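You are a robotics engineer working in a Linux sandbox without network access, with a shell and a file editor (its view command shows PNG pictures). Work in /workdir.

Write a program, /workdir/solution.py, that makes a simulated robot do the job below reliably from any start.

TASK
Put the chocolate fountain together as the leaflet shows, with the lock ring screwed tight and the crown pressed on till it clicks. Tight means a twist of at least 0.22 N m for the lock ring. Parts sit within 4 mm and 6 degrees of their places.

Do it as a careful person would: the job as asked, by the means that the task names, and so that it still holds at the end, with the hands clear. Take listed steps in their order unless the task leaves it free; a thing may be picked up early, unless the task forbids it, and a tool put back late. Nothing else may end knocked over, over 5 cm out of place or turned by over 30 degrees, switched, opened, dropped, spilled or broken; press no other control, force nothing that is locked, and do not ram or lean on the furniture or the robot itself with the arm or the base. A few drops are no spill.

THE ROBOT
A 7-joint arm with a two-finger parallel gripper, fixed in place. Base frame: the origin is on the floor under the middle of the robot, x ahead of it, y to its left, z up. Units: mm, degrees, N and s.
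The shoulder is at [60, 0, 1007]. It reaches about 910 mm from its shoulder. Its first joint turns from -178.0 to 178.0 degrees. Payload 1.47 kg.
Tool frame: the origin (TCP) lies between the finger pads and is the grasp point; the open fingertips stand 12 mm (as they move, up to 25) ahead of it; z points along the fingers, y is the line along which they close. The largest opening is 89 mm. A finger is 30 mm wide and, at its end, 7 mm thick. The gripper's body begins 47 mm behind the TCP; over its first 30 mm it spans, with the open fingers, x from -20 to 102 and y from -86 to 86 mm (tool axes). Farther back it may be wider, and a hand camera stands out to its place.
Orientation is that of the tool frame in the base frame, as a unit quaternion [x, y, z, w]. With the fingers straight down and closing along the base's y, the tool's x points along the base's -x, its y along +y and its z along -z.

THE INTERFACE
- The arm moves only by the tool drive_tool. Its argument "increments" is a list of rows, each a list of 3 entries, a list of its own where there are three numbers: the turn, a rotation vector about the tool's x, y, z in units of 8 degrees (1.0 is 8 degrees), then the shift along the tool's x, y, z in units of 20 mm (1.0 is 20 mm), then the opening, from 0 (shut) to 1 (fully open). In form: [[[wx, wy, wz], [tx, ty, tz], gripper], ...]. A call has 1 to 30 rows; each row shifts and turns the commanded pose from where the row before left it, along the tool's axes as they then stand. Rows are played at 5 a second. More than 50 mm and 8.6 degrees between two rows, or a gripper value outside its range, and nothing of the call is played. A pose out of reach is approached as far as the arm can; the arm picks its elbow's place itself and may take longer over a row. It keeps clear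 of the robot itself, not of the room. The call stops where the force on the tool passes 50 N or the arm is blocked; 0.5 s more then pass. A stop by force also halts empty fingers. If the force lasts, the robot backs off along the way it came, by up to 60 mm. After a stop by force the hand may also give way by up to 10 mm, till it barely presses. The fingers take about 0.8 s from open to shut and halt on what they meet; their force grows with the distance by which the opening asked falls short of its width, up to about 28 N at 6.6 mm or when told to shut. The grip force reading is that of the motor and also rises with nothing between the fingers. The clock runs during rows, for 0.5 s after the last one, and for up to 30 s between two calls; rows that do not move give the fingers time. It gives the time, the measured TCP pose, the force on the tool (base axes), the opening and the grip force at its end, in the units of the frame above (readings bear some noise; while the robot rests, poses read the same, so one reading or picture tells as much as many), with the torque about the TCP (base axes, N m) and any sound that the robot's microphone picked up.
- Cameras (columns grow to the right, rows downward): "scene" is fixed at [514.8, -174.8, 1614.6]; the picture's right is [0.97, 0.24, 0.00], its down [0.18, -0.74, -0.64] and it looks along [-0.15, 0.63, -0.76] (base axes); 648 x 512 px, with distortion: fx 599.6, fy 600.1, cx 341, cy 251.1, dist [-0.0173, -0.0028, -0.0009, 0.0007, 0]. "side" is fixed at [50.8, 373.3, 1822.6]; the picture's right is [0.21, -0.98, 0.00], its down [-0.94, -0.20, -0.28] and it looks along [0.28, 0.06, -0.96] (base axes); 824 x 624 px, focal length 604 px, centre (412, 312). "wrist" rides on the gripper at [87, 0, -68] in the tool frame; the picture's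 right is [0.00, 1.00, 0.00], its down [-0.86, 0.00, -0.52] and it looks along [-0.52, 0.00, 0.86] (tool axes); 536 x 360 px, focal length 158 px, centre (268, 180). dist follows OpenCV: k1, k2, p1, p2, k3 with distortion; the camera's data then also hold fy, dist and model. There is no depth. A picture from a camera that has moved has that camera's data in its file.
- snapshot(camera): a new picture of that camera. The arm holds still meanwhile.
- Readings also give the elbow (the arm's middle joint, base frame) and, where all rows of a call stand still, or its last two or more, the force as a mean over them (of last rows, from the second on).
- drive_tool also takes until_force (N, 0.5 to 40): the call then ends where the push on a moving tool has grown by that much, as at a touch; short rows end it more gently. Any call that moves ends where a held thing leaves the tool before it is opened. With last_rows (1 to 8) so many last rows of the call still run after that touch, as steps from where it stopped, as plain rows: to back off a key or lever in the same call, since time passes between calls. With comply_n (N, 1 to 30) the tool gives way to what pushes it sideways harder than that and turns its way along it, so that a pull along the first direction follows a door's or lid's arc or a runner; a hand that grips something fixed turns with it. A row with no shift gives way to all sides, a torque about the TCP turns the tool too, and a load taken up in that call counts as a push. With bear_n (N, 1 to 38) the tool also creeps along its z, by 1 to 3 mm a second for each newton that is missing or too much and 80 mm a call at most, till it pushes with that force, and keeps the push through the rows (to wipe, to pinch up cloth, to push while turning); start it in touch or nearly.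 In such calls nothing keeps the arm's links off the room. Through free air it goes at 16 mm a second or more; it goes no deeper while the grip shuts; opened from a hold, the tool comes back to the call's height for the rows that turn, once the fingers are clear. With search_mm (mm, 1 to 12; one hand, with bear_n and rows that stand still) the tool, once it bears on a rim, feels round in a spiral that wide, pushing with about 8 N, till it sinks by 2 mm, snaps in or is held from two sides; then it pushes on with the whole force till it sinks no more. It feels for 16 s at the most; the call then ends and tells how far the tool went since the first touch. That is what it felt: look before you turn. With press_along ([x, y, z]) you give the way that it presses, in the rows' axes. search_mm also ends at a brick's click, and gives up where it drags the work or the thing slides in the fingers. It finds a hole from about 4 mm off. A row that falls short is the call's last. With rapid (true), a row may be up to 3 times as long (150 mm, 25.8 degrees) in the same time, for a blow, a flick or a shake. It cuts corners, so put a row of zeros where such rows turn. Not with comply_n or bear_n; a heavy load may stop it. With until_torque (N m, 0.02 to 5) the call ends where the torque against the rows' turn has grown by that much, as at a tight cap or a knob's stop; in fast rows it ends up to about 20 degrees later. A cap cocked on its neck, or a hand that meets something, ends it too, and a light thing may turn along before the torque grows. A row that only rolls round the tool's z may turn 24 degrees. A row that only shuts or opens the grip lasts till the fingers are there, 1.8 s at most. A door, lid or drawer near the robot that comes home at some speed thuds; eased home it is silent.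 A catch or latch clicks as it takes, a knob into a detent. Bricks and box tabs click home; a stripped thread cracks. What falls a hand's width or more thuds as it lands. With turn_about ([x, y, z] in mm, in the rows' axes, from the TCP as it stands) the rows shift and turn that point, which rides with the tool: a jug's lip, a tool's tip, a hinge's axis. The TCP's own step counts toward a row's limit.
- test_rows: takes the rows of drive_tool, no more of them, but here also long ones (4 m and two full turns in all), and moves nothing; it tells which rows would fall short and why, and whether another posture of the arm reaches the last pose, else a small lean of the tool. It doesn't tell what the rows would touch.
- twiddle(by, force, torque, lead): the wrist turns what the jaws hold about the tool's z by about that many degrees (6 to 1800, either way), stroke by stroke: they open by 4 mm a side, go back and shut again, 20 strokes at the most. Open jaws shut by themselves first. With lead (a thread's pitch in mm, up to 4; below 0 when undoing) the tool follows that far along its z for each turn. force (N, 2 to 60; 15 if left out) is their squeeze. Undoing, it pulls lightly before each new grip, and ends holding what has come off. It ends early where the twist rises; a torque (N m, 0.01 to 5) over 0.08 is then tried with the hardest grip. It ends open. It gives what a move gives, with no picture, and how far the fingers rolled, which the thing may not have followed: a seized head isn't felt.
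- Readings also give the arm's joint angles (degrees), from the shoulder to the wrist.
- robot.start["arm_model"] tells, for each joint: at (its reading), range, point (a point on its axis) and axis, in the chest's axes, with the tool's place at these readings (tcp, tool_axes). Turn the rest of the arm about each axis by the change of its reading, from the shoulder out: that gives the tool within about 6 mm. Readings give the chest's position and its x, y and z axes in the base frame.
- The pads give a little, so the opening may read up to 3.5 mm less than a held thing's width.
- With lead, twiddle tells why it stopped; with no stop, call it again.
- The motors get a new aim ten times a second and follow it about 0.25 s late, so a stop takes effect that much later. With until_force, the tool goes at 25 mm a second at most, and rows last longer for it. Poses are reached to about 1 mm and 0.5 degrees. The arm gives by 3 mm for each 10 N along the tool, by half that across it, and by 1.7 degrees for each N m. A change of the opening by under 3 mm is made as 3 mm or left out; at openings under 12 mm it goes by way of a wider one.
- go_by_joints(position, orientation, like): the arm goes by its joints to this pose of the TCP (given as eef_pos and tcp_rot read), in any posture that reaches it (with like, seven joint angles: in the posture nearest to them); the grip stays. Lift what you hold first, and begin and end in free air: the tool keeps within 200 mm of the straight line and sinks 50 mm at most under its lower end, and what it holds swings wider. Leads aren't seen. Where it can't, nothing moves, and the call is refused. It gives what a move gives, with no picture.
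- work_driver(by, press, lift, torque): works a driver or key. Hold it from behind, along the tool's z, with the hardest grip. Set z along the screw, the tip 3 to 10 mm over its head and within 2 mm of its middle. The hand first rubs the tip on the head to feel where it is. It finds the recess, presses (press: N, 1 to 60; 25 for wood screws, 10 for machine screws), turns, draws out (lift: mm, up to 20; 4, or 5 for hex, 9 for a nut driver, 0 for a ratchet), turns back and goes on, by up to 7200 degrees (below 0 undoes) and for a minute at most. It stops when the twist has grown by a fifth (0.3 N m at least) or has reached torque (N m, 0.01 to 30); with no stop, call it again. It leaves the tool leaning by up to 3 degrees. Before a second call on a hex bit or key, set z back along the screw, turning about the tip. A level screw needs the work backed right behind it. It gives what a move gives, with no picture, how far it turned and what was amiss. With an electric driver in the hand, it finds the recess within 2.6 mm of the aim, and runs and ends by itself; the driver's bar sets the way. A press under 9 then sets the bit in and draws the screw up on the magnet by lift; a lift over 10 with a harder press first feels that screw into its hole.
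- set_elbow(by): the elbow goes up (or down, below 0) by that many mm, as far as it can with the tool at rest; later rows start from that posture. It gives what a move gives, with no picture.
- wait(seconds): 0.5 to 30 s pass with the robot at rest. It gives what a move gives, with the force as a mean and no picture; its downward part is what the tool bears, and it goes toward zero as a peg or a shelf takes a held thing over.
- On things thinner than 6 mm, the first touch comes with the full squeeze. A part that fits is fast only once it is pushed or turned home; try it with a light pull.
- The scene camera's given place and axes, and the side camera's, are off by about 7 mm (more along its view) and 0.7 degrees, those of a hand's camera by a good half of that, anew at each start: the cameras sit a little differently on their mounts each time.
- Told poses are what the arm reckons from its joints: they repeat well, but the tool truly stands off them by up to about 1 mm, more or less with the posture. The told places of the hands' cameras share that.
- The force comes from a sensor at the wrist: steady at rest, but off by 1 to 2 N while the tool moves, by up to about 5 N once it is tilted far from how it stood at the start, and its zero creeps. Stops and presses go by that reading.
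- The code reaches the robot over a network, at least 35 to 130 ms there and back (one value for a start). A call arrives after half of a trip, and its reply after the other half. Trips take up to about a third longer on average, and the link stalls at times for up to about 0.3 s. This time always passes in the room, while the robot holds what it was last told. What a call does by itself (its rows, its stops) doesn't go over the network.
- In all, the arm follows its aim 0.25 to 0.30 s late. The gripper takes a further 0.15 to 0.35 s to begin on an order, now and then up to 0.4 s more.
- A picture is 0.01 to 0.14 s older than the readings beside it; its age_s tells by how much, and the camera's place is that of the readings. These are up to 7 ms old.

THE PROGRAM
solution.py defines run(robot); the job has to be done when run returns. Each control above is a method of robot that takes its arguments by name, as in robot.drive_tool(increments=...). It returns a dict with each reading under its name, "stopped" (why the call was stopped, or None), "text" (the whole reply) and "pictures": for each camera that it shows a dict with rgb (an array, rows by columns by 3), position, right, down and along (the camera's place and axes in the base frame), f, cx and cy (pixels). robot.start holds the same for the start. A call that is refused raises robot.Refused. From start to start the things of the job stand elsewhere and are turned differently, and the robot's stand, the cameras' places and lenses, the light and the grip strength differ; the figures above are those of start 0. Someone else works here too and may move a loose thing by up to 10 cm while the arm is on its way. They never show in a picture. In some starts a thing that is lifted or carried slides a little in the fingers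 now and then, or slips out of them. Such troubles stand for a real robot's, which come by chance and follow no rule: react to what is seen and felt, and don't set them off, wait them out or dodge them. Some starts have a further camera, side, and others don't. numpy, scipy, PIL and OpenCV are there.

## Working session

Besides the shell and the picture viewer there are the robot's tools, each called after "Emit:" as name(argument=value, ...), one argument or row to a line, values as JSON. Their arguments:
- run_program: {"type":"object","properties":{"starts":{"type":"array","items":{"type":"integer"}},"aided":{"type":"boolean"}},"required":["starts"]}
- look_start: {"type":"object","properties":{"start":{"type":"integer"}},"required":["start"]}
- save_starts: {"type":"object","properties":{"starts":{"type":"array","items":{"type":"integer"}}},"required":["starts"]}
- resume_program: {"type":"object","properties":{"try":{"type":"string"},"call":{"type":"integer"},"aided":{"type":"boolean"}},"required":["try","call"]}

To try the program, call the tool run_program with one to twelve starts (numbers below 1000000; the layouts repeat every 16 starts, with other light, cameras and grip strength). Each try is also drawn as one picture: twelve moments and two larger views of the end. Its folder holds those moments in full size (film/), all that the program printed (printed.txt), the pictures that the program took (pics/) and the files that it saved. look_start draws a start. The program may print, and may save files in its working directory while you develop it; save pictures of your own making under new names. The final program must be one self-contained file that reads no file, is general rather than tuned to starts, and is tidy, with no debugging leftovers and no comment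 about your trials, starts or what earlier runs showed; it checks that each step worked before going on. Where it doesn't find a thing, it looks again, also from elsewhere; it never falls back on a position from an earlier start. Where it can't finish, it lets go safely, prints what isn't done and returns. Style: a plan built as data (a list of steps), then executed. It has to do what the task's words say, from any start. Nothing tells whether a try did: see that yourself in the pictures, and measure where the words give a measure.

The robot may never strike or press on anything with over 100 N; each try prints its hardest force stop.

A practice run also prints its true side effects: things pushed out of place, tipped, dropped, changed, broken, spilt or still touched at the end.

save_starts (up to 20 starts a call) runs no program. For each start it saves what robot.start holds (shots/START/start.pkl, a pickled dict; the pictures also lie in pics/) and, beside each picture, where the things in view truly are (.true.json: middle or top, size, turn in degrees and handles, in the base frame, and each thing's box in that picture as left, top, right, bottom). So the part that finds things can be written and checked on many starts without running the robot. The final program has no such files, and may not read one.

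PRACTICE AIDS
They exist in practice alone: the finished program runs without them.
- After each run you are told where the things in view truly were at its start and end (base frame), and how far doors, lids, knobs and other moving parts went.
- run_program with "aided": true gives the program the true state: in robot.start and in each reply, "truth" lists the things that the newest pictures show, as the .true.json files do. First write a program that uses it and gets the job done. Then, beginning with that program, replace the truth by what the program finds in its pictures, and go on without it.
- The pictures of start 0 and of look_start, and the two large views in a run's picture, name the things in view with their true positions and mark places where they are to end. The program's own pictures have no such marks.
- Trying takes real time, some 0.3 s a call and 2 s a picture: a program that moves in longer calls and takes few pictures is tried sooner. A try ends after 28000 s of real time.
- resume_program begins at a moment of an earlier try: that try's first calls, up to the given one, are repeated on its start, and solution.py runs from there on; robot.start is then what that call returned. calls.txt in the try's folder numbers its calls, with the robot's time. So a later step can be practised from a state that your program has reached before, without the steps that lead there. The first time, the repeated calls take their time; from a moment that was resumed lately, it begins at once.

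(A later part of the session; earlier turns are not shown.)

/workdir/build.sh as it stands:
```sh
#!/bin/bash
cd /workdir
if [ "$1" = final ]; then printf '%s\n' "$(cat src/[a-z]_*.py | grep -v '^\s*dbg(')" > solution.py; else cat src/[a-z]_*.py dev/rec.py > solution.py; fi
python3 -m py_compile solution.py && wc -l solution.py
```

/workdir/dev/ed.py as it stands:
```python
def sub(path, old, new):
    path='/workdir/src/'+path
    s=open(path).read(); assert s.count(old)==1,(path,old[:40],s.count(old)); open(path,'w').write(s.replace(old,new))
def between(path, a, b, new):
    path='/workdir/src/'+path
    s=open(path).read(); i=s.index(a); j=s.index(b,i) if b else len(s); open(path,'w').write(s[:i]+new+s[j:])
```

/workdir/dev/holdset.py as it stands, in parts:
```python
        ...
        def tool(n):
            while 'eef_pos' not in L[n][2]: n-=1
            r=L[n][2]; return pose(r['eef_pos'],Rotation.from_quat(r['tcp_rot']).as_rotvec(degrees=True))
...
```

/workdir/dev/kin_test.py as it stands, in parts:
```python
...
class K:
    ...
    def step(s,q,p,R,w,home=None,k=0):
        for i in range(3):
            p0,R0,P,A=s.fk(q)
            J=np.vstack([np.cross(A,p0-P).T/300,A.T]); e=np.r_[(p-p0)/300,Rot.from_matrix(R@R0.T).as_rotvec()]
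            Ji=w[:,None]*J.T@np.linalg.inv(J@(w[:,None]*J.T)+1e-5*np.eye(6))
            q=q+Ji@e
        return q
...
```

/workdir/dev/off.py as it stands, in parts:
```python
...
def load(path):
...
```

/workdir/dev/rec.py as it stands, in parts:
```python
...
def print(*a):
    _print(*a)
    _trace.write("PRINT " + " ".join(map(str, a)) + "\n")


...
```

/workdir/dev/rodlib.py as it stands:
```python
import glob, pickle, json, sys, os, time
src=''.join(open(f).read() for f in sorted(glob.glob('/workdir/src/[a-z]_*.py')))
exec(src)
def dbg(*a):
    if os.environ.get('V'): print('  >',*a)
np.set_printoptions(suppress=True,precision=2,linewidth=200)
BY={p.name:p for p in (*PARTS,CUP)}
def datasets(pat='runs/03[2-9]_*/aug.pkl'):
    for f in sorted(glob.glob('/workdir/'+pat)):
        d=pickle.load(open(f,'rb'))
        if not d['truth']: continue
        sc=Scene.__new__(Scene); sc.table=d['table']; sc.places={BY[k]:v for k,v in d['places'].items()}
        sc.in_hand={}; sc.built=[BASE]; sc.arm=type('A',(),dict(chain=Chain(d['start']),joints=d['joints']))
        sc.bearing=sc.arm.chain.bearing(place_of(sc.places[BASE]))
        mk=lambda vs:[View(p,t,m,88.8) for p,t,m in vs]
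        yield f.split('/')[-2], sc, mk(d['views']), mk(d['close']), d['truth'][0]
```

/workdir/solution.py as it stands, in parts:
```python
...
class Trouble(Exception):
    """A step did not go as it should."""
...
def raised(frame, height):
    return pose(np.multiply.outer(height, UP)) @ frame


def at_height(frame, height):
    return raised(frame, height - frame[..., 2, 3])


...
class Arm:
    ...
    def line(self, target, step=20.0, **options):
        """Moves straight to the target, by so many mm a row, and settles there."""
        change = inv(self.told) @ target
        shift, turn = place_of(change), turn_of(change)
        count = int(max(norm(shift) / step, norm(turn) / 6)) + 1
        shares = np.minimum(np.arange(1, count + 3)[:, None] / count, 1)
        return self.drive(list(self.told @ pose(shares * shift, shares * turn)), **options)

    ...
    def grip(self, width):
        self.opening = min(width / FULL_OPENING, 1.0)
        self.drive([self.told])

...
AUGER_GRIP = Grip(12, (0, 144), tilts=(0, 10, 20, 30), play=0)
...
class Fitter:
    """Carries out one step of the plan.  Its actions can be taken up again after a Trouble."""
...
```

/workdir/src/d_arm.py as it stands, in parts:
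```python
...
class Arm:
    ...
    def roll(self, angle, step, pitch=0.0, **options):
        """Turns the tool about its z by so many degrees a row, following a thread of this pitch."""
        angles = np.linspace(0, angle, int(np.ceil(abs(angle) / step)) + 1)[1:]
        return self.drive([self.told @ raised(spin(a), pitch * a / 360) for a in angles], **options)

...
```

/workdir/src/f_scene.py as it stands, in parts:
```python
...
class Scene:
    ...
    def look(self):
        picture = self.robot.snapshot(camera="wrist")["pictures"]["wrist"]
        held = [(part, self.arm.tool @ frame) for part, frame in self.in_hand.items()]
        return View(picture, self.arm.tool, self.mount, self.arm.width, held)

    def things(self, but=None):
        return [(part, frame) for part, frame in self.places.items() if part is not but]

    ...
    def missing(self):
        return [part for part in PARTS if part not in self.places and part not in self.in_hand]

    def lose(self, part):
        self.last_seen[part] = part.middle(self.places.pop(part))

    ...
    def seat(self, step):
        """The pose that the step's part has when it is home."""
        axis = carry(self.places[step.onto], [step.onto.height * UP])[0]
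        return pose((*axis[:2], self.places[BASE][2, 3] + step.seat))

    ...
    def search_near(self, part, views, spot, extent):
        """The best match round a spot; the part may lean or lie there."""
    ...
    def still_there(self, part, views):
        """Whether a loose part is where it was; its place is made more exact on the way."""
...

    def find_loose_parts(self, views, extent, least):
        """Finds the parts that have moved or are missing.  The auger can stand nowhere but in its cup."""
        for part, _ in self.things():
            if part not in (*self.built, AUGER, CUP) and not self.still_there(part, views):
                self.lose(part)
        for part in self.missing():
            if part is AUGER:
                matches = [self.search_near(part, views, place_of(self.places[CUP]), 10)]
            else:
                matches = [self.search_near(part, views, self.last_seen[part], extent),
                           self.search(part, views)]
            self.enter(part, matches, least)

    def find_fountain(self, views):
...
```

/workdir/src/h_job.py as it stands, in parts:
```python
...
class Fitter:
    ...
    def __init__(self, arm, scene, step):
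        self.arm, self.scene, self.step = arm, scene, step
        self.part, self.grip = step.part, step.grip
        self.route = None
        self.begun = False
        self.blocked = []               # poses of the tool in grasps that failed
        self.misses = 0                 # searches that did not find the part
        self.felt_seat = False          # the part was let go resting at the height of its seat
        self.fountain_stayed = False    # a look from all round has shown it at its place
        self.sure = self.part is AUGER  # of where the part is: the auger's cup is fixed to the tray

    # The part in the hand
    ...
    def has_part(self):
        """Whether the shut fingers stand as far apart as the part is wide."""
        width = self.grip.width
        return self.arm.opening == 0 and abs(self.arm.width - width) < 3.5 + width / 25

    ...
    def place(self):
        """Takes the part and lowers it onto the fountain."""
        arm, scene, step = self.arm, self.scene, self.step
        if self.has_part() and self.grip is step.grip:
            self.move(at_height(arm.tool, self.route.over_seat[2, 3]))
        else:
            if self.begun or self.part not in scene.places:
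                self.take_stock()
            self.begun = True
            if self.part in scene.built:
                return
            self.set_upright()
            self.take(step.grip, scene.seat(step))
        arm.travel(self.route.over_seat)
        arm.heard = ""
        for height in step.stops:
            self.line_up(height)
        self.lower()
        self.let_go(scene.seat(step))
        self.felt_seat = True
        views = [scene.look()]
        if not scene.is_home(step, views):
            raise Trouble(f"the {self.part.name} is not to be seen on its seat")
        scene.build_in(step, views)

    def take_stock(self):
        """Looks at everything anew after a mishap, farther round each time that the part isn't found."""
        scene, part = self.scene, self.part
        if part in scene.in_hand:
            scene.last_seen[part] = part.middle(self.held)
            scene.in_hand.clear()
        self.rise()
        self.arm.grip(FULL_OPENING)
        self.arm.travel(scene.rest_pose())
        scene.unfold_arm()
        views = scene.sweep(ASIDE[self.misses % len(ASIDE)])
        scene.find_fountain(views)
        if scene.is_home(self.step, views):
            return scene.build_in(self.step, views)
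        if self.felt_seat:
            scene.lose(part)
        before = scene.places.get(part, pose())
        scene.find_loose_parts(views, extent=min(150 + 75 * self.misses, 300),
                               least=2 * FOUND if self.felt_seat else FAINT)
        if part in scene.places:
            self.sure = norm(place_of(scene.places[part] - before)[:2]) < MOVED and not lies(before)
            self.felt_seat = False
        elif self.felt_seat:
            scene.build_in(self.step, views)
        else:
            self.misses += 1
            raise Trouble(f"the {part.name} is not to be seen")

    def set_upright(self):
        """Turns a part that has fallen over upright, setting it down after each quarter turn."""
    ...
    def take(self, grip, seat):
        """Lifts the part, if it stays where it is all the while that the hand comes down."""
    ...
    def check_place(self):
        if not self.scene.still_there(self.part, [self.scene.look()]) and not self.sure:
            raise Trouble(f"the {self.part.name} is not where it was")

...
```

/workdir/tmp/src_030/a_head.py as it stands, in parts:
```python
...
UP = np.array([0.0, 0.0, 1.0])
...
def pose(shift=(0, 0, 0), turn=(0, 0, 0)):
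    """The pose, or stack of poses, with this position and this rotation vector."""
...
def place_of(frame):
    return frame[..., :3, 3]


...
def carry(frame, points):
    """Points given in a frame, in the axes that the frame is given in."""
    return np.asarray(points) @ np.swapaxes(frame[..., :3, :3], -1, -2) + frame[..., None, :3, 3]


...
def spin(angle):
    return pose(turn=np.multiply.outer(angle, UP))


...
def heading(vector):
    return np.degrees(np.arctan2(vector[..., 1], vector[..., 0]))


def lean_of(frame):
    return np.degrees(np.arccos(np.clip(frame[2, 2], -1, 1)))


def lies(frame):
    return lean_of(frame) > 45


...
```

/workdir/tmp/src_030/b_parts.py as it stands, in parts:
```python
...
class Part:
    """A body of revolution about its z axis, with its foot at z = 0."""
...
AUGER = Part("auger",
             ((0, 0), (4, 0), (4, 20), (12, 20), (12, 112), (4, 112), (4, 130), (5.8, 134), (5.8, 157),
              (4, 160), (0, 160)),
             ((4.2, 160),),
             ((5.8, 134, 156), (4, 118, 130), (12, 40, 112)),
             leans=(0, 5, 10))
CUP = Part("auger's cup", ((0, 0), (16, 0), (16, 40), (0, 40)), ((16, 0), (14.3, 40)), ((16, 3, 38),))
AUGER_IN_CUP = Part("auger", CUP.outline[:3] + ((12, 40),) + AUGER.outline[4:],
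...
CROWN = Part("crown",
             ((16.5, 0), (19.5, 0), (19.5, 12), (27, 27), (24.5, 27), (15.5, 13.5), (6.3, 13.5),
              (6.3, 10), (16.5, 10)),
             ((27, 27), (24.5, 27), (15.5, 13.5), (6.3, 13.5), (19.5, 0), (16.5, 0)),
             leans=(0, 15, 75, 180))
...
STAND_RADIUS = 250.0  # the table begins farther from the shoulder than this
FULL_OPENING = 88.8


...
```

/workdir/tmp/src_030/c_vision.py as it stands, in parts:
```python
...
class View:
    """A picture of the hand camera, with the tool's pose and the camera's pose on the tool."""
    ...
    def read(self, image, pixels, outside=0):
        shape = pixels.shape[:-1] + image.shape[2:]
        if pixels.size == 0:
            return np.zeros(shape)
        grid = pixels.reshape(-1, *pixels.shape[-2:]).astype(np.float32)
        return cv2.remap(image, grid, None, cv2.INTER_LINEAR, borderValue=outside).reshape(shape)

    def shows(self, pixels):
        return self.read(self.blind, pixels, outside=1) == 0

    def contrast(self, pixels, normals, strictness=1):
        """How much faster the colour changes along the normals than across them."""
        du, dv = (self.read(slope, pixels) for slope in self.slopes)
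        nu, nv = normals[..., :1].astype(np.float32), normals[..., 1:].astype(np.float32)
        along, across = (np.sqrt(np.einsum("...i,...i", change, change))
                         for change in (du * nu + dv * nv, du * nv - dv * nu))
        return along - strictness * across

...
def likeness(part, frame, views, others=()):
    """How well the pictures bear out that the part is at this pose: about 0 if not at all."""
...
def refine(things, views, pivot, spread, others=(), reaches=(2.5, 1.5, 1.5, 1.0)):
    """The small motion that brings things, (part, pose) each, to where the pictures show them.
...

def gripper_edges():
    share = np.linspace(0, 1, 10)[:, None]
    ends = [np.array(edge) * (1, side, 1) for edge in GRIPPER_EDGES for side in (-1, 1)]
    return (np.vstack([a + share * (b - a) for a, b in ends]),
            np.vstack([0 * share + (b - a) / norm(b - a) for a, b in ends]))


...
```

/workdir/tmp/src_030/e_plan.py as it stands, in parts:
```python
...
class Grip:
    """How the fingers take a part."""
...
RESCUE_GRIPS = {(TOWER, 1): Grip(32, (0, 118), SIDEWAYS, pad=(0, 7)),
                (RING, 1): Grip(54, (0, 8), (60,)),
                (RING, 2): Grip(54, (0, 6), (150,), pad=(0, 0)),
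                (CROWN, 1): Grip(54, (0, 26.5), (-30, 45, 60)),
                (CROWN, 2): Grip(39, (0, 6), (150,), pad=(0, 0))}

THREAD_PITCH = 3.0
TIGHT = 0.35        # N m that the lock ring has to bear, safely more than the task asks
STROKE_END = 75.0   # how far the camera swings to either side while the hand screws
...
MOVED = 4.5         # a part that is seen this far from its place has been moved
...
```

```bash
cd /workdir && cat > tmp/e.py <<'EOF'
exec(open('dev/ed.py').read())
sub('b_parts.py','''CUP = Part("auger's cup"''','''AUGER_ROD = Part("auger without its flights",
                 ((0, 0), (4.6, 0), (4.6, 131), (5.9, 132), (5.9, 160), (0, 160)),
                 ((4, 0), (4.2, 160)),
                 ((4.6, 2, 130), (5.9, 133, 157)))
CUP = Part("auger's cup"''')
sub('b_parts.py','''FULL_OPENING = 88.8
''','''FLIGHT_PITCH = 17     # of the auger
FULL_OPENING = 88.8
''')
sub('c_vision.py','''    def contrast(self, pixels, normals, strictness=1):
''','''    def paleness(self, points):
        """How white the picture is at these points, by its blue, which table and trays lack."""
        pixels = self.pixels(carry(inv(self.camera), points))
        blue = self.read(self.rgb[..., 2].astype(np.float32), pixels)
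        return np.ma.array(np.log(blue + 8), mask=~self.shows(pixels))

    def contrast(self, pixels, normals, strictness=1):
''')
sub('c_vision.py','''def gripper_edges():
''','''def pale_streaks(views, spot):
    """For each direction, the (pose, score) of the best auger-long streak in the level of a spot."""
    offsets = np.arange(-330, 331, 2.0)
    grid = np.stack(np.meshgrid(offsets, offsets, 0), -1)[:, :, 0]
    plan = np.ma.median(np.ma.stack([view.paleness(spot + grid) for view in views]), 0).filled(np.nan)
    for turn in spin(np.arange(0, 180, 3)):
        points = carry(turn, grid)
        cells = np.float32(points[..., :2] - offsets[0]) / 2
        turned = cv2.remap(plan, cells, None, cv2.INTER_LINEAR, borderValue=np.nan)
        ridge = turned - np.maximum(np.roll(turned, 4, 0), np.roll(turned, -4, 0))
        ridge = np.clip(10 * np.nan_to_num(ridge), 0, 1)
        scores = 4 * cv2.blur(ridge, (79, 1)) - 3 * cv2.blur(ridge, (119, 1))
        yield pose(spot + points.reshape(-1, 3)[scores.argmax()]) @ turn, scores.max()


def flights_seen(frame, views):
    """How clearly the pictures repeat at the flights' pitch along an auger at this pose."""
    z, y = np.meshgrid(np.arange(16, 123), np.arange(-10, 11, 2))
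    total, count = 0.0, z.size
    for view in views:
        facing = frame @ spin(heading(place_of(inv(frame) @ view.camera)))
        strip = view.paleness(carry(facing, np.stack([0 * y, y, z], -1)))
        slope = np.clip(20 * (strip[:, 2:] - strip[:, :-2]), -1, 1)
        agreement = slope[:, FLIGHT_PITCH:] * slope[:, :-FLIGHT_PITCH]
        total += agreement.filled(0).sum()
        count += agreement.count()
    return total / count


def find_fallen_auger(views, spot, others):
    """The best match for the auger on its side, round a spot of the tray or across things there."""
    streaks = [streak for height in (7, 13, 21, 31, 42) for streak in pale_streaks(views, spot + height * UP)]
    streaks.sort(key=lambda streak: -streak[1])
    matches = []
    for (middle, _), lean in product(streaks[:40], (90, -90)):
        frame = middle @ pose(turn=(0, lean, 0)) @ pose(-AUGER.height / 2 * UP)
        for _ in range(2):
            frame = refine([(AUGER_ROD, frame)], views, middle, (3, 3, 3, 4, 4, 4), others) @ frame
        matches.append((frame, flights_seen(frame, views)))
    return max(matches, key=lambda match: match[1] * (1 + likeness(AUGER_ROD, match[0], views, others)))


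def gripper_edges():
''')
between('f_scene.py','''    def find_loose_parts(''','''            else:
                matches = [self.search_near(part, views, self.last_seen''','''    def find_loose_parts(self, views, extent, least):
        """Finds the parts that have moved or are missing.  The auger can stand nowhere but in its cup."""
        for part, frame in self.things():
            stays = part in (*self.built, CUP) or part is AUGER and not lies(frame)
            if not stays and not self.still_there(part, views):
                self.lose(part)
        for part in self.missing():
            if part is AUGER:
                cup = place_of(self.places[CUP])
                matches = [self.search_near(part, views, cup, 10),
                           find_fallen_auger(views, cup, self.things())]
                dbg("fallen auger", float(matches[1][1]), AUGER.middle(matches[1][0]), matches[1][0][:3, 2])
''')
sub('e_plan.py','''                (CROWN, 2): Grip(39, (0, 6), (150,), pad=(0, 0))}
''','''                (CROWN, 2): Grip(39, (0, 6), (150,), pad=(0, 0))}
# The auger cannot be stood on the table, so from its side it goes straight into the tower.
FALLEN_AUGER_GRIP = Grip(12, (0, 144), (-75, -60, 60, 75, 90), pad=(0, 2.5), play=0)
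''')
sub('h_job.py','''        self.sure = self.part is AUGER  # of where the part is: the auger's cup is fixed to the tray
''','''        self.part_stayed = False        # likewise
''')
sub('h_job.py','''        if self.has_part() and self.grip is step.grip:
''','''        if self.has_part() and self.grip not in RESCUE_GRIPS.values():
''')
sub('h_job.py','''            self.set_upright()
            self.take(step.grip, scene.seat(step))
''','''            if self.part is AUGER and lies(scene.places[AUGER]):
                self.take(FALLEN_AUGER_GRIP, scene.seat(step))
            else:
                self.set_upright()
                self.take(step.grip, scene.seat(step))
''')
sub('h_job.py','''            self.sure = norm(place_of(scene.places[part] - before)[:2]) < MOVED and not lies(before)
''','''            shift = norm(place_of(scene.places[part] - before)[:2])
            self.part_stayed = shift < MOVED and not lies(before)
''')
sub('h_job.py','''        if not self.scene.still_there(self.part, [self.scene.look()]) and not self.sure:
''','''        """Makes sure that the part has not moved; of the auger, one view shows too little to tell."""
        seen = self.scene.still_there(self.part, [self.scene.look()])
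        if not (seen or self.part_stayed or self.part is AUGER):
''')
EOF
python3 tmp/e.py && ./build.sh final && cat > tmp/b4.py <<'EOF'
exec(open('/workdir/dev/rodlib.py').read())
T=pickle.load(open('tmp/rod_true2.pkl','rb'))
for name,sc,views,close,t in datasets('runs/032_*/aug.pkl'):
    true=T[name]; t0=time.time()
    g,F=find_fallen_auger(views,place_of(sc.places[CUP]),sc.things())
    t1=time.time()-t0
    L=pickle.load(open(f'runs/{name}/log.pkl','rb')); vs=[]
    for n,k,r in L:
        if 'eef_pos' in r: tool=pose(r['eef_pos'],Rotation.from_quat(r['tcp_rot']).as_rotvec(degrees=True))
        if n=='snapshot' and len(vs)<8: vs.append(View(r['pictures']['wrist'],tool,views[0].mount,88.8))
    _,W=find_fallen_auger(vs,place_of(sc.places[CUP]),sc.things())
    cup=sc.search_near(AUGER,views,place_of(sc.places[CUP]),10)[1]; inn=sc.search_near(AUGER,vs,place_of(sc.places[CUP]),10)[1]
    print(name,f'F{F:.2f} knob',(inv(true)@g@[0,0,144,1])[:3]-[0,0,144],f'lean err {lean_of(g)-lean_of(true):.1f} t{t1:.0f} | none lying {W:.2f} | empty cup {cup:.2f} in cup {inn:.2f}',flush=True)
EOF
python3 tmp/b4.py
```

```text
1387 solution.py
032_start1000 F0.26 knob [-0.56 -0.39 -0.36] lean err -0.3 t5 | none lying 0.04 | empty cup 0.00 in cup 0.34
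032_start1001 F0.24 knob [-2.15  0.51 -0.03] lean err -0.9 t5 | none lying 0.06 | empty cup 0.00 in cup 0.34
032_start1002 F0.36 knob [1.68 1.07 1.15] lean err 0.6 t5 | none lying 0.04 | empty cup 0.00 in cup 0.29
032_start1003 F0.31 knob [ 0.84  0.53 -0.2 ] lean err 0.3 t5 | none lying 0.04 | empty cup 0.00 in cup 0.28
032_start1004 F0.39 knob [ 1.68 -0.57 -0.22] lean err 0.8 t5 | none lying 0.04 | empty cup 0.00 in cup 0.28
032_start1005 F0.24 knob [-3.21 -0.1   0.72] lean err 0.3 t5 | none lying 0.04 | empty cup 0.05 in cup 0.32
032_start40013 F0.31 knob [-0.14 -0.21 15.12] lean err 0.3 t5 | none lying 0.02 | empty cup 0.02 in cup 0.31
032_start40015 F0.37 knob [ 0.79 -0.56 -0.56] lean err 0.0 t5 | none lying 0.03 | empty cup 0.00 in cup 0.25
```

```bash
cd /workdir && cat > tmp/b5.py <<'EOF'
exec(open('/workdir/dev/rodlib.py').read())
T=pickle.load(open('tmp/rod_true2.pkl','rb'))
for name,sc,views,close,t in datasets('runs/032_*/aug.pkl'):
    true=pose(t['centre'])@spin(heading(T[name][:3,2]))@pose(turn=(0,t['tilt'],0))@pose(-80*UP)
    spot=place_of(sc.places[CUP]); others=sc.things()
    streaks = [s for h in (5.5, 11.5, 20, 31, 42) for s in pale_streaks(views, spot + h * UP)]
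    streaks.sort(key=lambda s: -s[1]); M=[]
    for (middle,_),lean in product(streaks[:40],(90,-90)):
        frame = middle @ pose(turn=(0, lean, 0)) @ pose(-80 * UP)
        for k,spread in enumerate(((3,3,.01,.01,.01,4),(3,3,.01,.01,.01,4),(3,3,3,4,4,4),(3,3,3,4,4,4))):
            frame = refine([(AUGER_ROD, frame)], views, middle, spread, others) @ frame
            M.append((k,flights_seen(frame,views),likeness(AUGER_ROD,frame,views,others),frame))
    def show(m):
        k,F,L,g=m; e=lambda z:((inv(true)@g@[0,0,z,1])[:3]-[0,0,z]).round(1)
        return f"k{k} F{F:.2f} L{L:.2f} {e(144)} {e(20)[:2]}"
    print(name[4:])
    for ks in ((0,),(1,),(2,),(3,)):
        print('    ',show(max([m for m in M if m[0] in ks],key=lambda m:max(m[1],0)*m[2])))
EOF
python3 tmp/b5.py
```

```text
start1000
     k0 F0.26 L0.11 [ 0.6  0.2 -0.1] [2.8 1. ]
     k1 F0.26 L0.11 [ 0.6  0.2 -0.1] [2.8 0.9]
     k2 F0.26 L0.13 [-1.1 -0.7 -0.1] [ 0.9 -0. ]
     k3 F0.26 L0.13 [-1.2 -0.7 -0. ] [ 0.7 -0.1]
start1001
     k0 F0.23 L0.20 [-0.6 -0.4  0.2] [-0.6 -0.3]
     k1 F0.23 L0.20 [-0.6 -0.3  0.2] [-0.6 -0.4]
     k2 F0.23 L0.20 [-0.8 -0.4  0.2] [-0.8 -0.5]
     k3 F0.23 L0.20 [-0.8 -0.4  0.2] [-0.8 -0.5]
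start1002
     k0 F0.35 L0.31 [-0.2  1.   0.8] [-0.2  0.6]
     k1 F0.36 L0.31 [-0.2  1.   0.5] [-0.2  0.6]
     k2 F0.36 L0.32 [-0.   1.1  0.9] [-1.1  0. ]
     k3 F0.35 L0.32 [0.2 1.3 1.1] [-1.   0.2]
start1003
     k0 F0.31 L0.35 [-1.3 -0.1  1.1] [-1.3 -0.3]
     k1 F0.31 L0.35 [-1.3 -0.1  1.1] [-1.3 -0.3]
     k2 F0.31 L0.36 [-1.5 -0.1  1.1] [-1.7 -0.3]
     k3 F0.31 L0.35 [-1.5 -0.1  1.1] [-1.3 -0.3]
start1004
     k0 F0.38 L0.42 [-0.3 -0.3 -0.1] [-0.3 -0.4]
     k1 F0.38 L0.41 [-0.3 -0.3 -0.1] [-0.3 -0.4]
     k2 F0.38 L0.41 [ 1.4 -0.8  0.2] [-0.8 -0.2]
     k3 F0.39 L0.42 [ 1.2 -0.7  0.2] [-0.9 -0.2]
start1005
     k0 F0.26 L0.16 [-0.   0.5 -0.1] [-0.   2.9]
     k1 F0.23 L0.18 [-8.5  0.9 -1.7] [-8.5  0.9]
     k2 F0.25 L0.22 [-4.8  0.5  0.2] [-4.1  2.9]
     k3 F0.24 L0.22 [-6.5  0.7  0. ] [-4.3  2.8]
start40013
     k0 F0.11 L0.50 [ -16.9 -215.  -324. ] [  -7.2 -270.5]
     k1 F0.11 L0.50 [ -17.  -214.6 -324.7] [  -7.3 -270.1]
     k2 F0.25 L0.27 [  -5.2   -2.4 -127.3] [ 1.1 -0.7]
     k3 F0.26 L0.29 [  -3.5   -1.2 -127.6] [ 0.7 -1. ]
start40015
     k0 F0.37 L0.30 [ 0.4 -1.  -0. ] [ 0.4 -0.8]
     k1 F0.37 L0.30 [ 0.4 -1.   0.3] [ 0.4 -0.9]
     k2 F0.37 L0.31 [-0.4 -0.5  0.2] [ 0.3 -0.8]
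     k3 F0.37 L0.31 [ 0.3 -0.9  0.3] [ 0.6 -1. ]
```

```bash
cd /workdir && cat > tmp/e.py <<'EOF'
exec(open('dev/ed.py').read())
between('c_vision.py','def find_fallen_auger(','def gripper_edges','''def find_fallen_auger(views, spot, others):
    """The best match for the auger on its side round a spot of the tray: on it, beside it or higher."""
    streaks = [streak for height in (5.5, 11.5, 19, 30, 42)
               for streak in pale_streaks(views, spot + height * UP)]
    streaks.sort(key=lambda streak: -streak[1])
    matches = []
    for (middle, _), lean, slide in product(streaks[:30], (90, -90), (-9, 0, 9)):
        frame = middle @ pose((slide, 0, 0), (0, lean, 0)) @ pose(-AUGER.height / 2 * UP)
        for spread in ((3, 3, 0.3, 0.3, 0.3, 4), (3, 3, 3, 4, 4, 4)):
            frame = refine([(AUGER_ROD, frame)], views, middle, spread, others) @ frame
        matches.append((frame, max(flights_seen(frame, views), 0)))
    return max(matches, key=lambda match: match[1] ** 2 * likeness(AUGER_ROD, match[0], views, others))


''')
sub('e_plan.py','(-75, -60, 60, 75, 90), pad=(0, 2.5)','(-75, -60, 60, 75), pad=(0, 2)')
EOF
python3 tmp/e.py && ./build.sh final && sed -i 's/^    true=T\[name\]; t0/    true=pose(t["centre"])@spin(heading(T[name][:3,2]))@pose(turn=(0,t["tilt"],0))@pose(-80*UP); t0/' tmp/b4.py && python3 tmp/b4.py
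```

```text
1388 solution.py
032_start1000 F0.26 knob [-1.16 -0.67 -0.09] lean err -1.0 t12 | none lying 0.05 | empty cup 0.00 in cup 0.34
032_start1001 F0.23 knob [-0.88 -0.39  0.19] lean err -0.0 t11 | none lying 0.07 | empty cup 0.00 in cup 0.34
032_start1002 F0.36 knob [0.25 1.25 1.16] lean err 0.6 t11 | none lying 0.04 | empty cup 0.00 in cup 0.29
032_start1003 F0.31 knob [-1.48 -0.1   1.14] lean err 0.1 t11 | none lying 0.05 | empty cup 0.00 in cup 0.28
032_start1004 F0.38 knob [ 1.3  -0.77  0.3 ] lean err 1.0 t11 | none lying 0.02 | empty cup 0.00 in cup 0.28
032_start1005 F0.25 knob [-5.5   0.62  0.18] lean err -0.6 t11 | none lying 0.04 | empty cup 0.05 in cup 0.32
032_start40013 F0.32 knob [-0.29 -1.05 -0.65] lean err 0.4 t11 | none lying 0.03 | empty cup 0.02 in cup 0.31
032_start40015 F0.37 knob [-0.2  -0.59 -0.02] lean err -0.3 t11 | none lying 0.03 | empty cup 0.00 in cup 0.25
```

```bash
cd /workdir && cat > tmp/s3.py <<'EOF'


PLAN = PLAN[:5]
_take = Fitter.take
_done = []


def _sab(self, grip, seat):
    _take(self, grip, seat)
    arm = self.arm
    if self.part is AUGER and grip is AUGER_GRIP and not _done:
        _done.append(1)
        rng = np.random.default_rng(int(abs(arm.tool[0, 3]) * 100))
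        a = rng.uniform(0, 6.28)
        arm.line(pose((11 * np.cos(a), 11 * np.sin(a), 0)) @ at_height(arm.told, rng.uniform(1020, 1130)))
        arm.grip(grip.opening); arm.line(raised(arm.told, 20)); arm.grip(0)
        raise Trouble("sabotage")


Fitter.take = _sab
EOF
cat src/[a-z]_*.py tmp/s3.py dev/rec.py > solution.py; python3 -m py_compile solution.py
```

```text
(no output)
```

Emit:
run_program(
  starts=[40015,40013,1000,1001,1003,1004],
  aided=true,
)

```text
start 40015: the program ran to its end; ended at 617 s after 379 calls; force stops 0; side effects: none; picture: runs/033_start40015/film.png
truly, at the start (base frame, mm): chocolate fountain base middle [374.0, 549.0, 804.0], turned -24.0 degrees; fountain basin middle [211.0, 707.0, 782.0], turned 139.0 degrees; fountain tower middle [18.0, 676.0, 828.0], turned -47.0 degrees; auger middle [592.0, 417.0, 841.0], turned -53.0 degrees; large fountain tier middle [644.0, 312.0, 777.0], turned -53.0 degrees; medium fountain tier middle [526.0, 210.0, 777.0], turned -53.0 degrees; small fountain tier middle [483.0, 328.0, 777.0], turned -53.0 degrees; lock ring middle [129.0, 555.0, 769.0], turned -47.0 degrees; fountain crown middle [74.0, 616.0, 774.0], turned -47.0 degrees; fountain tier tray middle [557.0, 297.0, 778.0], turned -53.0 degrees
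truly, at the end (base frame, mm): chocolate fountain base middle [374.0, 549.0, 804.0], turned -24.0 degrees; fountain basin middle [373.0, 550.0, 834.0], turned 97.0 degrees; fountain tower middle [374.0, 549.0, 900.0], turned -81.0 degrees; auger middle [570.0, 528.0, 775.0], turned 143.0 degrees; large fountain tier middle [644.0, 312.0, 777.0], turned -53.0 degrees; medium fountain tier middle [526.0, 210.0, 777.0], turned -53.0 degrees; small fountain tier middle [483.0, 328.0, 777.0], turned -53.0 degrees; lock ring middle [374.0, 550.0, 825.0], turned -72.0 degrees; fountain crown middle [74.0, 616.0, 774.0], turned -47.0 degrees; fountain tier tray middle [557.0, 297.0, 778.0], turned -53.0 degrees
lock ring tightened with 0.56 N m
trouble: stopped in row 4: the held thing left the tool; the commanded pose is now the measured one
trouble: sabotage
trouble: the auger is out of reach
trouble: the auger is out of reach
trouble: the auger is out of reach
trouble: the auger is out of reach
trouble: the auger is out of reach
trouble: the auger is out of reach
not done: place the auger

start 40013: the program ran to its end; ended at 787 s after 430 calls; force stops 0; side effects: none; picture: runs/033_start40013/film.png
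truly, at the start (base frame, mm): chocolate fountain base middle [377.0, 487.0, 804.0], turned -83.0 degrees; fountain basin middle [163.0, 689.0, 782.0], turned -48.0 degrees; fountain tower middle [-15.0, 641.0, 828.0], turned -48.0 degrees; auger middle [567.0, 350.0, 841.0], turned -43.0 degrees; large fountain tier middle [636.0, 255.0, 777.0], turned -43.0 degrees; medium fountain tier middle [537.0, 134.0, 777.0], turned -43.0 degrees; small fountain tier middle [475.0, 244.0, 777.0], turned -43.0 degrees; lock ring middle [94.0, 518.0, 769.0], turned -48.0 degrees; fountain crown middle [40.0, 579.0, 774.0], turned -48.0 degrees
truly, at the end (base frame, mm): chocolate fountain base middle [377.0, 487.0, 804.0], turned -84.0 degrees; fountain basin middle [378.0, 488.0, 834.0], turned -100.0 degrees; fountain tower middle [377.0, 488.0, 900.0], turned -88.0 degrees; auger middle [544.0, 274.0, 772.0], turned -32.0 degrees; large fountain tier middle [637.0, 255.0, 777.0], turned -43.0 degrees; medium fountain tier middle [537.0, 134.0, 777.0], turned -43.0 degrees; small fountain tier middle [475.0, 249.0, 777.0], turned -43.0 degrees; lock ring middle [377.0, 487.0, 825.0], turned -83.0 degrees; fountain crown middle [40.0, 579.0, 774.0], turned -48.0 degrees; fountain tier tray middle [554.0, 226.0, 778.0], turned -43.0 degrees
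lock ring tightened with 0.53 N m
trouble: sabotage
trouble: stopped in row 7: the held thing left the tool; the commanded pose is now the measured one
trouble: the hand met something beside the auger
trouble: the hand met something beside the auger
trouble: the hand met something beside the auger
trouble: the hand met something beside the auger
trouble: the hand met something beside the auger
trouble: the hand met something beside the auger
not done: place the auger

start 1000: the program ran to its end; ended at 403 s after 222 calls; force stops 0; side effects: none; picture: runs/033_start1000/film.png
truly, at the start (base frame, mm): chocolate fountain base middle [398.0, 344.0, 804.0], turned -112.0 degrees; fountain basin middle [221.0, 611.0, 782.0], turned -142.0 degrees; fountain tower middle [98.0, 533.0, 828.0], turned -44.0 degrees; auger middle [635.0, 275.0, 841.0], turned -45.0 degrees; large fountain tier middle [700.0, 178.0, 777.0], turned -45.0 degrees; medium fountain tier middle [597.0, 61.0, 777.0], turned -45.0 degrees; small fountain tier middle [539.0, 173.0, 777.0], turned -45.0 degrees; lock ring middle [216.0, 419.0, 769.0], turned -44.0 degrees; fountain crown middle [157.0, 476.0, 774.0], turned -44.0 degrees; fountain tier tray middle [617.0, 152.0, 778.0], turned -45.0 degrees
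truly, at the end (base frame, mm): chocolate fountain base middle [398.0, 344.0, 804.0], turned -118.0 degrees; fountain basin middle [398.0, 343.0, 834.0], turned -127.0 degrees; fountain tower middle [398.0, 344.0, 900.0], turned -109.0 degrees; auger middle [398.0, 344.0, 917.0], turned -48.0 degrees; large fountain tier middle [700.0, 178.0, 777.0], turned -45.0 degrees; medium fountain tier middle [597.0, 61.0, 777.0], turned -45.0 degrees; small fountain tier middle [539.0, 173.0, 777.0], turned -45.0 degrees; lock ring middle [398.0, 344.0, 825.0], turned -56.0 degrees; fountain crown middle [157.0, 476.0, 774.0], turned -44.0 degrees; fountain tier tray middle [617.0, 152.0, 778.0], turned -45.0 degrees
lock ring tightened with 0.40 N m
trouble: sabotage
the fountain is put together

start 1001: the program ran to its end; ended at 587 s after 368 calls; force stops 0; side effects: none; picture: runs/033_start1001/film.png
truly, at the start (base frame, mm): chocolate fountain base middle [378.0, 465.0, 804.0], turned 0.0 degrees; fountain basin middle [215.0, 632.0, 782.0], turned -157.0 degrees; fountain tower middle [17.0, 602.0, 828.0], turned -44.0 degrees; auger middle [539.0, 367.0, 841.0], turned -47.0 degrees; large fountain tier middle [601.0, 268.0, 777.0], turned -47.0 degrees; medium fountain tier middle [494.0, 154.0, 777.0], turned -47.0 degrees; small fountain tier middle [440.0, 267.0, 777.0], turned -47.0 degrees; lock ring middle [136.0, 489.0, 769.0], turned -44.0 degrees; fountain crown middle [76.0, 546.0, 774.0], turned -44.0 degrees; fountain tier tray middle [517.0, 244.0, 778.0], turned -47.0 degrees; fountain basin tray middle [152.0, 625.0, 763.0], turned -44.0 degrees
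truly, at the end (base frame, mm): chocolate fountain base middle [378.0, 466.0, 804.0], turned -3.0 degrees; fountain basin middle [379.0, 466.0, 834.0], turned 154.0 degrees; fountain tower middle [378.0, 466.0, 900.0], turned -82.0 degrees; auger middle [528.0, 356.0, 846.0], turned -47.0 degrees; large fountain tier middle [601.0, 268.0, 777.0], turned -47.0 degrees; medium fountain tier middle [494.0, 154.0, 777.0], turned -47.0 degrees; small fountain tier middle [440.0, 267.0, 777.0], turned -47.0 degrees; lock ring middle [378.0, 466.0, 825.0], turned -78.0 degrees; fountain crown middle [76.0, 546.0, 774.0], turned -44.0 degrees; fountain tier tray middle [517.0, 244.0, 778.0], turned -47.0 degrees
lock ring tightened with 0.42 N m
trouble: sabotage
trouble: the auger is not to be seen
trouble: the auger is not to be seen
trouble: the auger is not to be seen
trouble: the auger is not to be seen
trouble: the auger is not to be seen
trouble: the auger is not to be seen
trouble: the auger is not to be seen
not done: place the auger

start 1003: the program ran to its end; ended at 398 s after 213 calls; force stops 0; side effects: none; picture: runs/033_start1003/film.png
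truly, at the start (base frame, mm): chocolate fountain base middle [332.0, 354.0, 804.0], turned -174.0 degrees; fountain basin middle [200.0, 543.0, 782.0], turned 136.0 degrees; fountain tower middle [14.0, 547.0, 828.0], turned -48.0 degrees; auger middle [546.0, 266.0, 841.0], turned -34.0 degrees; large fountain tier middle [629.0, 183.0, 777.0], turned -34.0 degrees; medium fountain tier middle [549.0, 48.0, 777.0], turned -34.0 degrees; small fountain tier middle [472.0, 147.0, 777.0], turned -34.0 degrees; lock ring middle [123.0, 425.0, 769.0], turned -48.0 degrees; fountain crown middle [68.0, 486.0, 774.0], turned -48.0 degrees; fountain tier tray middle [552.0, 141.0, 778.0], turned -34.0 degrees
truly, at the end (base frame, mm): chocolate fountain base middle [332.0, 354.0, 804.0], turned -174.0 degrees; fountain basin middle [332.0, 354.0, 834.0], turned 137.0 degrees; fountain tower middle [332.0, 354.0, 900.0], turned -115.0 degrees; auger middle [332.0, 354.0, 917.0], turned -11.0 degrees; large fountain tier middle [629.0, 183.0, 777.0], turned -34.0 degrees; medium fountain tier middle [549.0, 48.0, 777.0], turned -34.0 degrees; small fountain tier middle [472.0, 147.0, 777.0], turned -34.0 degrees; lock ring middle [332.0, 354.0, 825.0], turned -82.0 degrees; fountain crown middle [68.0, 486.0, 774.0], turned -48.0 degrees; fountain tier tray middle [552.0, 141.0, 778.0], turned -34.0 degrees
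lock ring tightened with 0.56 N m
trouble: sabotage
the fountain is put together

start 1004: the program ran to its end; ended at 412 s after 213 calls; force stops 0; side effects: none; picture: runs/033_start1004/film.png
truly, at the start (base frame, mm): chocolate fountain base middle [493.0, -66.0, 804.0], turned 50.0 degrees; fountain basin middle [493.0, 276.0, 782.0], turned -86.0 degrees; fountain tower middle [324.0, 347.0, 828.0], turned -86.0 degrees; auger middle [554.0, -269.0, 841.0], turned -90.0 degrees; large fountain tier middle [532.0, -384.0, 777.0], turned -90.0 degrees; medium fountain tier middle [376.0, -394.0, 777.0], turned -90.0 degrees; small fountain tier middle [414.0, -274.0, 777.0], turned -90.0 degrees; lock ring middle [334.0, 183.0, 769.0], turned -86.0 degrees; fountain crown middle [329.0, 265.0, 774.0], turned -86.0 degrees; chocolate fountain leaflet middle [761.0, -53.0, 888.0], turned -90.0 degrees; fountain basin tray middle [438.0, 272.0, 763.0], turned -86.0 degrees; fountain tier tray middle [454.0, -344.0, 778.0], turned -90.0 degrees
truly, at the end (base frame, mm): chocolate fountain base middle [493.0, -66.0, 804.0], turned 49.0 degrees; fountain basin middle [493.0, -66.0, 834.0], turned -104.0 degrees; fountain tower middle [492.0, -65.0, 900.0], turned -148.0 degrees; auger middle [492.0, -66.0, 917.0], turned -101.0 degrees; large fountain tier middle [532.0, -384.0, 777.0], turned -90.0 degrees; medium fountain tier middle [376.0, -394.0, 777.0], turned -90.0 degrees; small fountain tier middle [414.0, -274.0, 777.0], turned -90.0 degrees; lock ring middle [492.0, -65.0, 825.0], turned -111.0 degrees; fountain crown middle [329.0, 265.0, 774.0], turned -86.0 degrees; fountain tier tray middle [454.0, -344.0,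 778.0], turned -90.0 degrees
lock ring tightened with 0.57 N m
trouble: sabotage
the fountain is put together
```

```bash
cd /workdir; ./build.sh final; for s in 1000 1003 1004 1001 40015; do echo == $s; awk '/sabotage/{f=1} f' runs/033_start$s/trace.txt | grep -E "near|fallen|route|sunk|placed|grasp err|PRINT|search_mm" | cut -c1-170 | head -9; done; echo == 40013;  awk '/sabotage/{f=1} f' runs/033_start40013/trace.txt | grep -E "fallen|route|sunk|placed|grasp err|PRINT|stopped|'auger'" | cut -c1-190 | head -24; python3 - <<'EOF'
import pickle
for s in (1001,40015):
    L=pickle.load(open(f'runs/033_start{s}/log.pkl','rb'))
    print([t for n,k,r in L[-40:] for t in r.get('truth',[]) if t['name']=='auger'][-1])
EOF
```

```text
1388 solution.py
== 1000
PRINT trouble: sabotage
   > placed 0.0 [0. 0. 0.]
   > near auger 0.35 [635.1 284.2 840.6] 9.3 upright 0.04
   > fallen auger 0.08 [468.48  65.36 765.95] [ 0.7  -0.72 -0.03]
   > route auger 2 25.25 -25.0 3.29 [ 11. -14.  36. 131.  -1.  43.  28.]
   > grasp err [ 0.26 -0.34  0.24] [-0.04  0.02  0.12] width 11.6
   > sunk 0.43
   > placed 0.37 [-0.12 -0.73 -0.03]
PRINT the fountain is put together
== 1003
PRINT trouble: sabotage
   > placed 0.0 [0. 0. 0.]
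   > near auger 0.32 [548.1 265.5 842.6] 0.2 upright 0.31
   > fallen auger 0.1 [677.81 258.92 771.04] [ 0.8  -0.61 -0.02]
   > route auger 0 128.52 100.0 1.67 [  25.   -6.   26.  118.    3.   67. -102.]
   > grasp err [-0.18 -0.28  0.18] [0.25 0.26 0.14] width 12.0
   > sunk 0.39
   > placed 0.39 [-0.74 -0.36  0.06]
PRINT the fountain is put together
== 1004
PRINT trouble: sabotage
   > placed 0.0 [0. 0. 0.]
   > near auger 0.17 [ 552.9 -276.   840.9] 9.7 upright 0.03
   > fallen auger 0.02 [ 383.75 -594.69  766.03] [-0.04  1.    0.  ]
   > route auger 1 22.04 50.0 2.17 [-39. -13.  24. 126.  16.  61. -63.]
   > grasp err [-0.16  0.35 -0.36] [-0.04  0.21 -0.04] width 11.6
   > sunk 0.55
   > placed 0.36 [-0.69  0.32  0.01]
PRINT the fountain is put together
== 1001
PRINT trouble: sabotage
   > placed 0.0 [0. 0. 0.]
   > near auger 0.0 [539.1 366.1 838.1] 0.0 upright 0.0
   > fallen auger 0.05 [672.51 323.62 770.79] [-0.64  0.77  0.03]
PRINT trouble: the auger is not to be seen
   > placed 0.0 [0. 0. 0.]
   > near auger 0.07 [530.7 359.2 840.1] 9.9 upright 0.0
   > fallen auger 0.04 [623.54 369.96 774.71] [ 0.69 -0.72 -0.11]
PRINT trouble: the auger is not to be seen
== 40015
PRINT trouble: sabotage
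   > placed 0.0 [0. 0. 0.]
   > near auger 0.0 [592.8 417.5 837.1] 0.0 upright 0.0
   > fallen auger 0.3 [568.89 526.81 777.7 ] [-0.83  0.54 -0.15]
   > route auger 3 0.2 0.0 1297.03 [  62.    6.   -1.  125.  180.   26. -180.]
   > route auger 3 0.2 -30.0 1302.08 [  80.   10.   -9.  124. -116.   44.  139.]
   > route auger 3 0.2 -90.0 1303.51 [111.  68. -61.  59. -19.  88. 101.]
   > route auger 3 0.2 -75.0 1308.09 [123.  54. -60.  87. -34.  65. 108.]
   > route auger 3 0.2 -45.0 1312.56 [102.  18. -27. 116. -93.  53. 131.]
== 40013
PRINT trouble: sabotage
#158 test every row is in reach {'auger': ([565.0, 342.0], 759.0, -43.0, 10)}
   > placed 0.0 [0. 0. 0.]
   > fallen auger 0.06 [383.57 156.39 768.29] [-0.73  0.68 -0.  ]
   > route auger 1 84.8 50.0 1.9 [ 42.  16.  13.  94.   5.  64. -54.]
   > grasp err [ 0.15  0.15 -0.25] [ 0.3   0.03 -0.16] width 12.0
#195 snap  {'auger': ([565.0, 342.0], 804.0, -43.0, 10)}
#196 drive n8  t377.9 p[559.4, 325.8, 1144.4] F[0.4, 0.5, -0.1] T[-0.06, 0.03, 0.01] w0.0 g22.9 heard: thud | stopped in row 7: the held thing left the tool; the commanded pose is now the me
PRINT trouble: stopped in row 7: the held thing left the tool; the commanded pose is now the measured one
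#200 test every row is in reach {'auger': ([544.0, 273.0], 758.0, -32.0, 90), 'large  tier': ([637.0, 255.0], 761.0, -43.0, 0)}
   > placed 0.0 [0. 0. 0.]
   > fallen auger 0.2 [544.68 273.36 776.07] [-0.53 -0.85 -0.03]
   > route auger 1 0.05 90.0 113.13 [ 71.  36.  12.  77. -59. 100. -57.]
#233 drive n12 {'until_force': 6} t438.3 p[504.6, 209.1, 808.6] F[0.0, -0.2, 1.4] T[-0.02, 0.03, 0.02] w35.6 g0.1 stopped in row 9: the force on the tool changed by as much as was asked; the
PRINT trouble: the hand met something beside the auger
#238 test every row is in reach {'auger': ([544.0, 274.0], 758.0, -32.0, 90), 'small  tier': ([474.0, 247.0], 761.0, -43.0, 0)}
   > placed 0.0 [0. 0. 0.]
   > fallen auger 0.2 [543.32 272.54 776.56] [-0.53 -0.85 -0.02]
   > route auger 3 -179.93 -60.0 119.39 [ 34.  29.  56. 114. -97.  96. 130.]
#272 drive n12 {'until_force': 6} t507.3 p[506.6, 212.8, 809.0] F[0.1, 0.2, 1.0] T[-0.07, 0.01, -0.01] w35.6 g0.0 stopped in row 10: the force on the tool changed by as much as was asked; th
PRINT trouble: the hand met something beside the auger
   > placed 0.0 [0. 0. 0.]
   > fallen auger 0.2 [544.46 272.99 775.87] [-0.53 -0.84 -0.  ]
   > route auger 3 -179.67 -60.0 125.36 [ 34.  29.  56. 114. -97.  95. 130.]
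{'name': 'auger', 'centre': [528.0, 356.0, 846.0], 'size': [24.0, 24.0, 160.0], 'yaw': -47.0, 'tilt': 17, 'foot_top_z': [766.0, 926.0]}
{'name': 'auger', 'centre': [570.0, 528.0, 775.0], 'size': [24.0, 24.0, 160.0], 'yaw': 143.0, 'tilt': 101, 'foot_top_z': [748.0, 801.0]}
```

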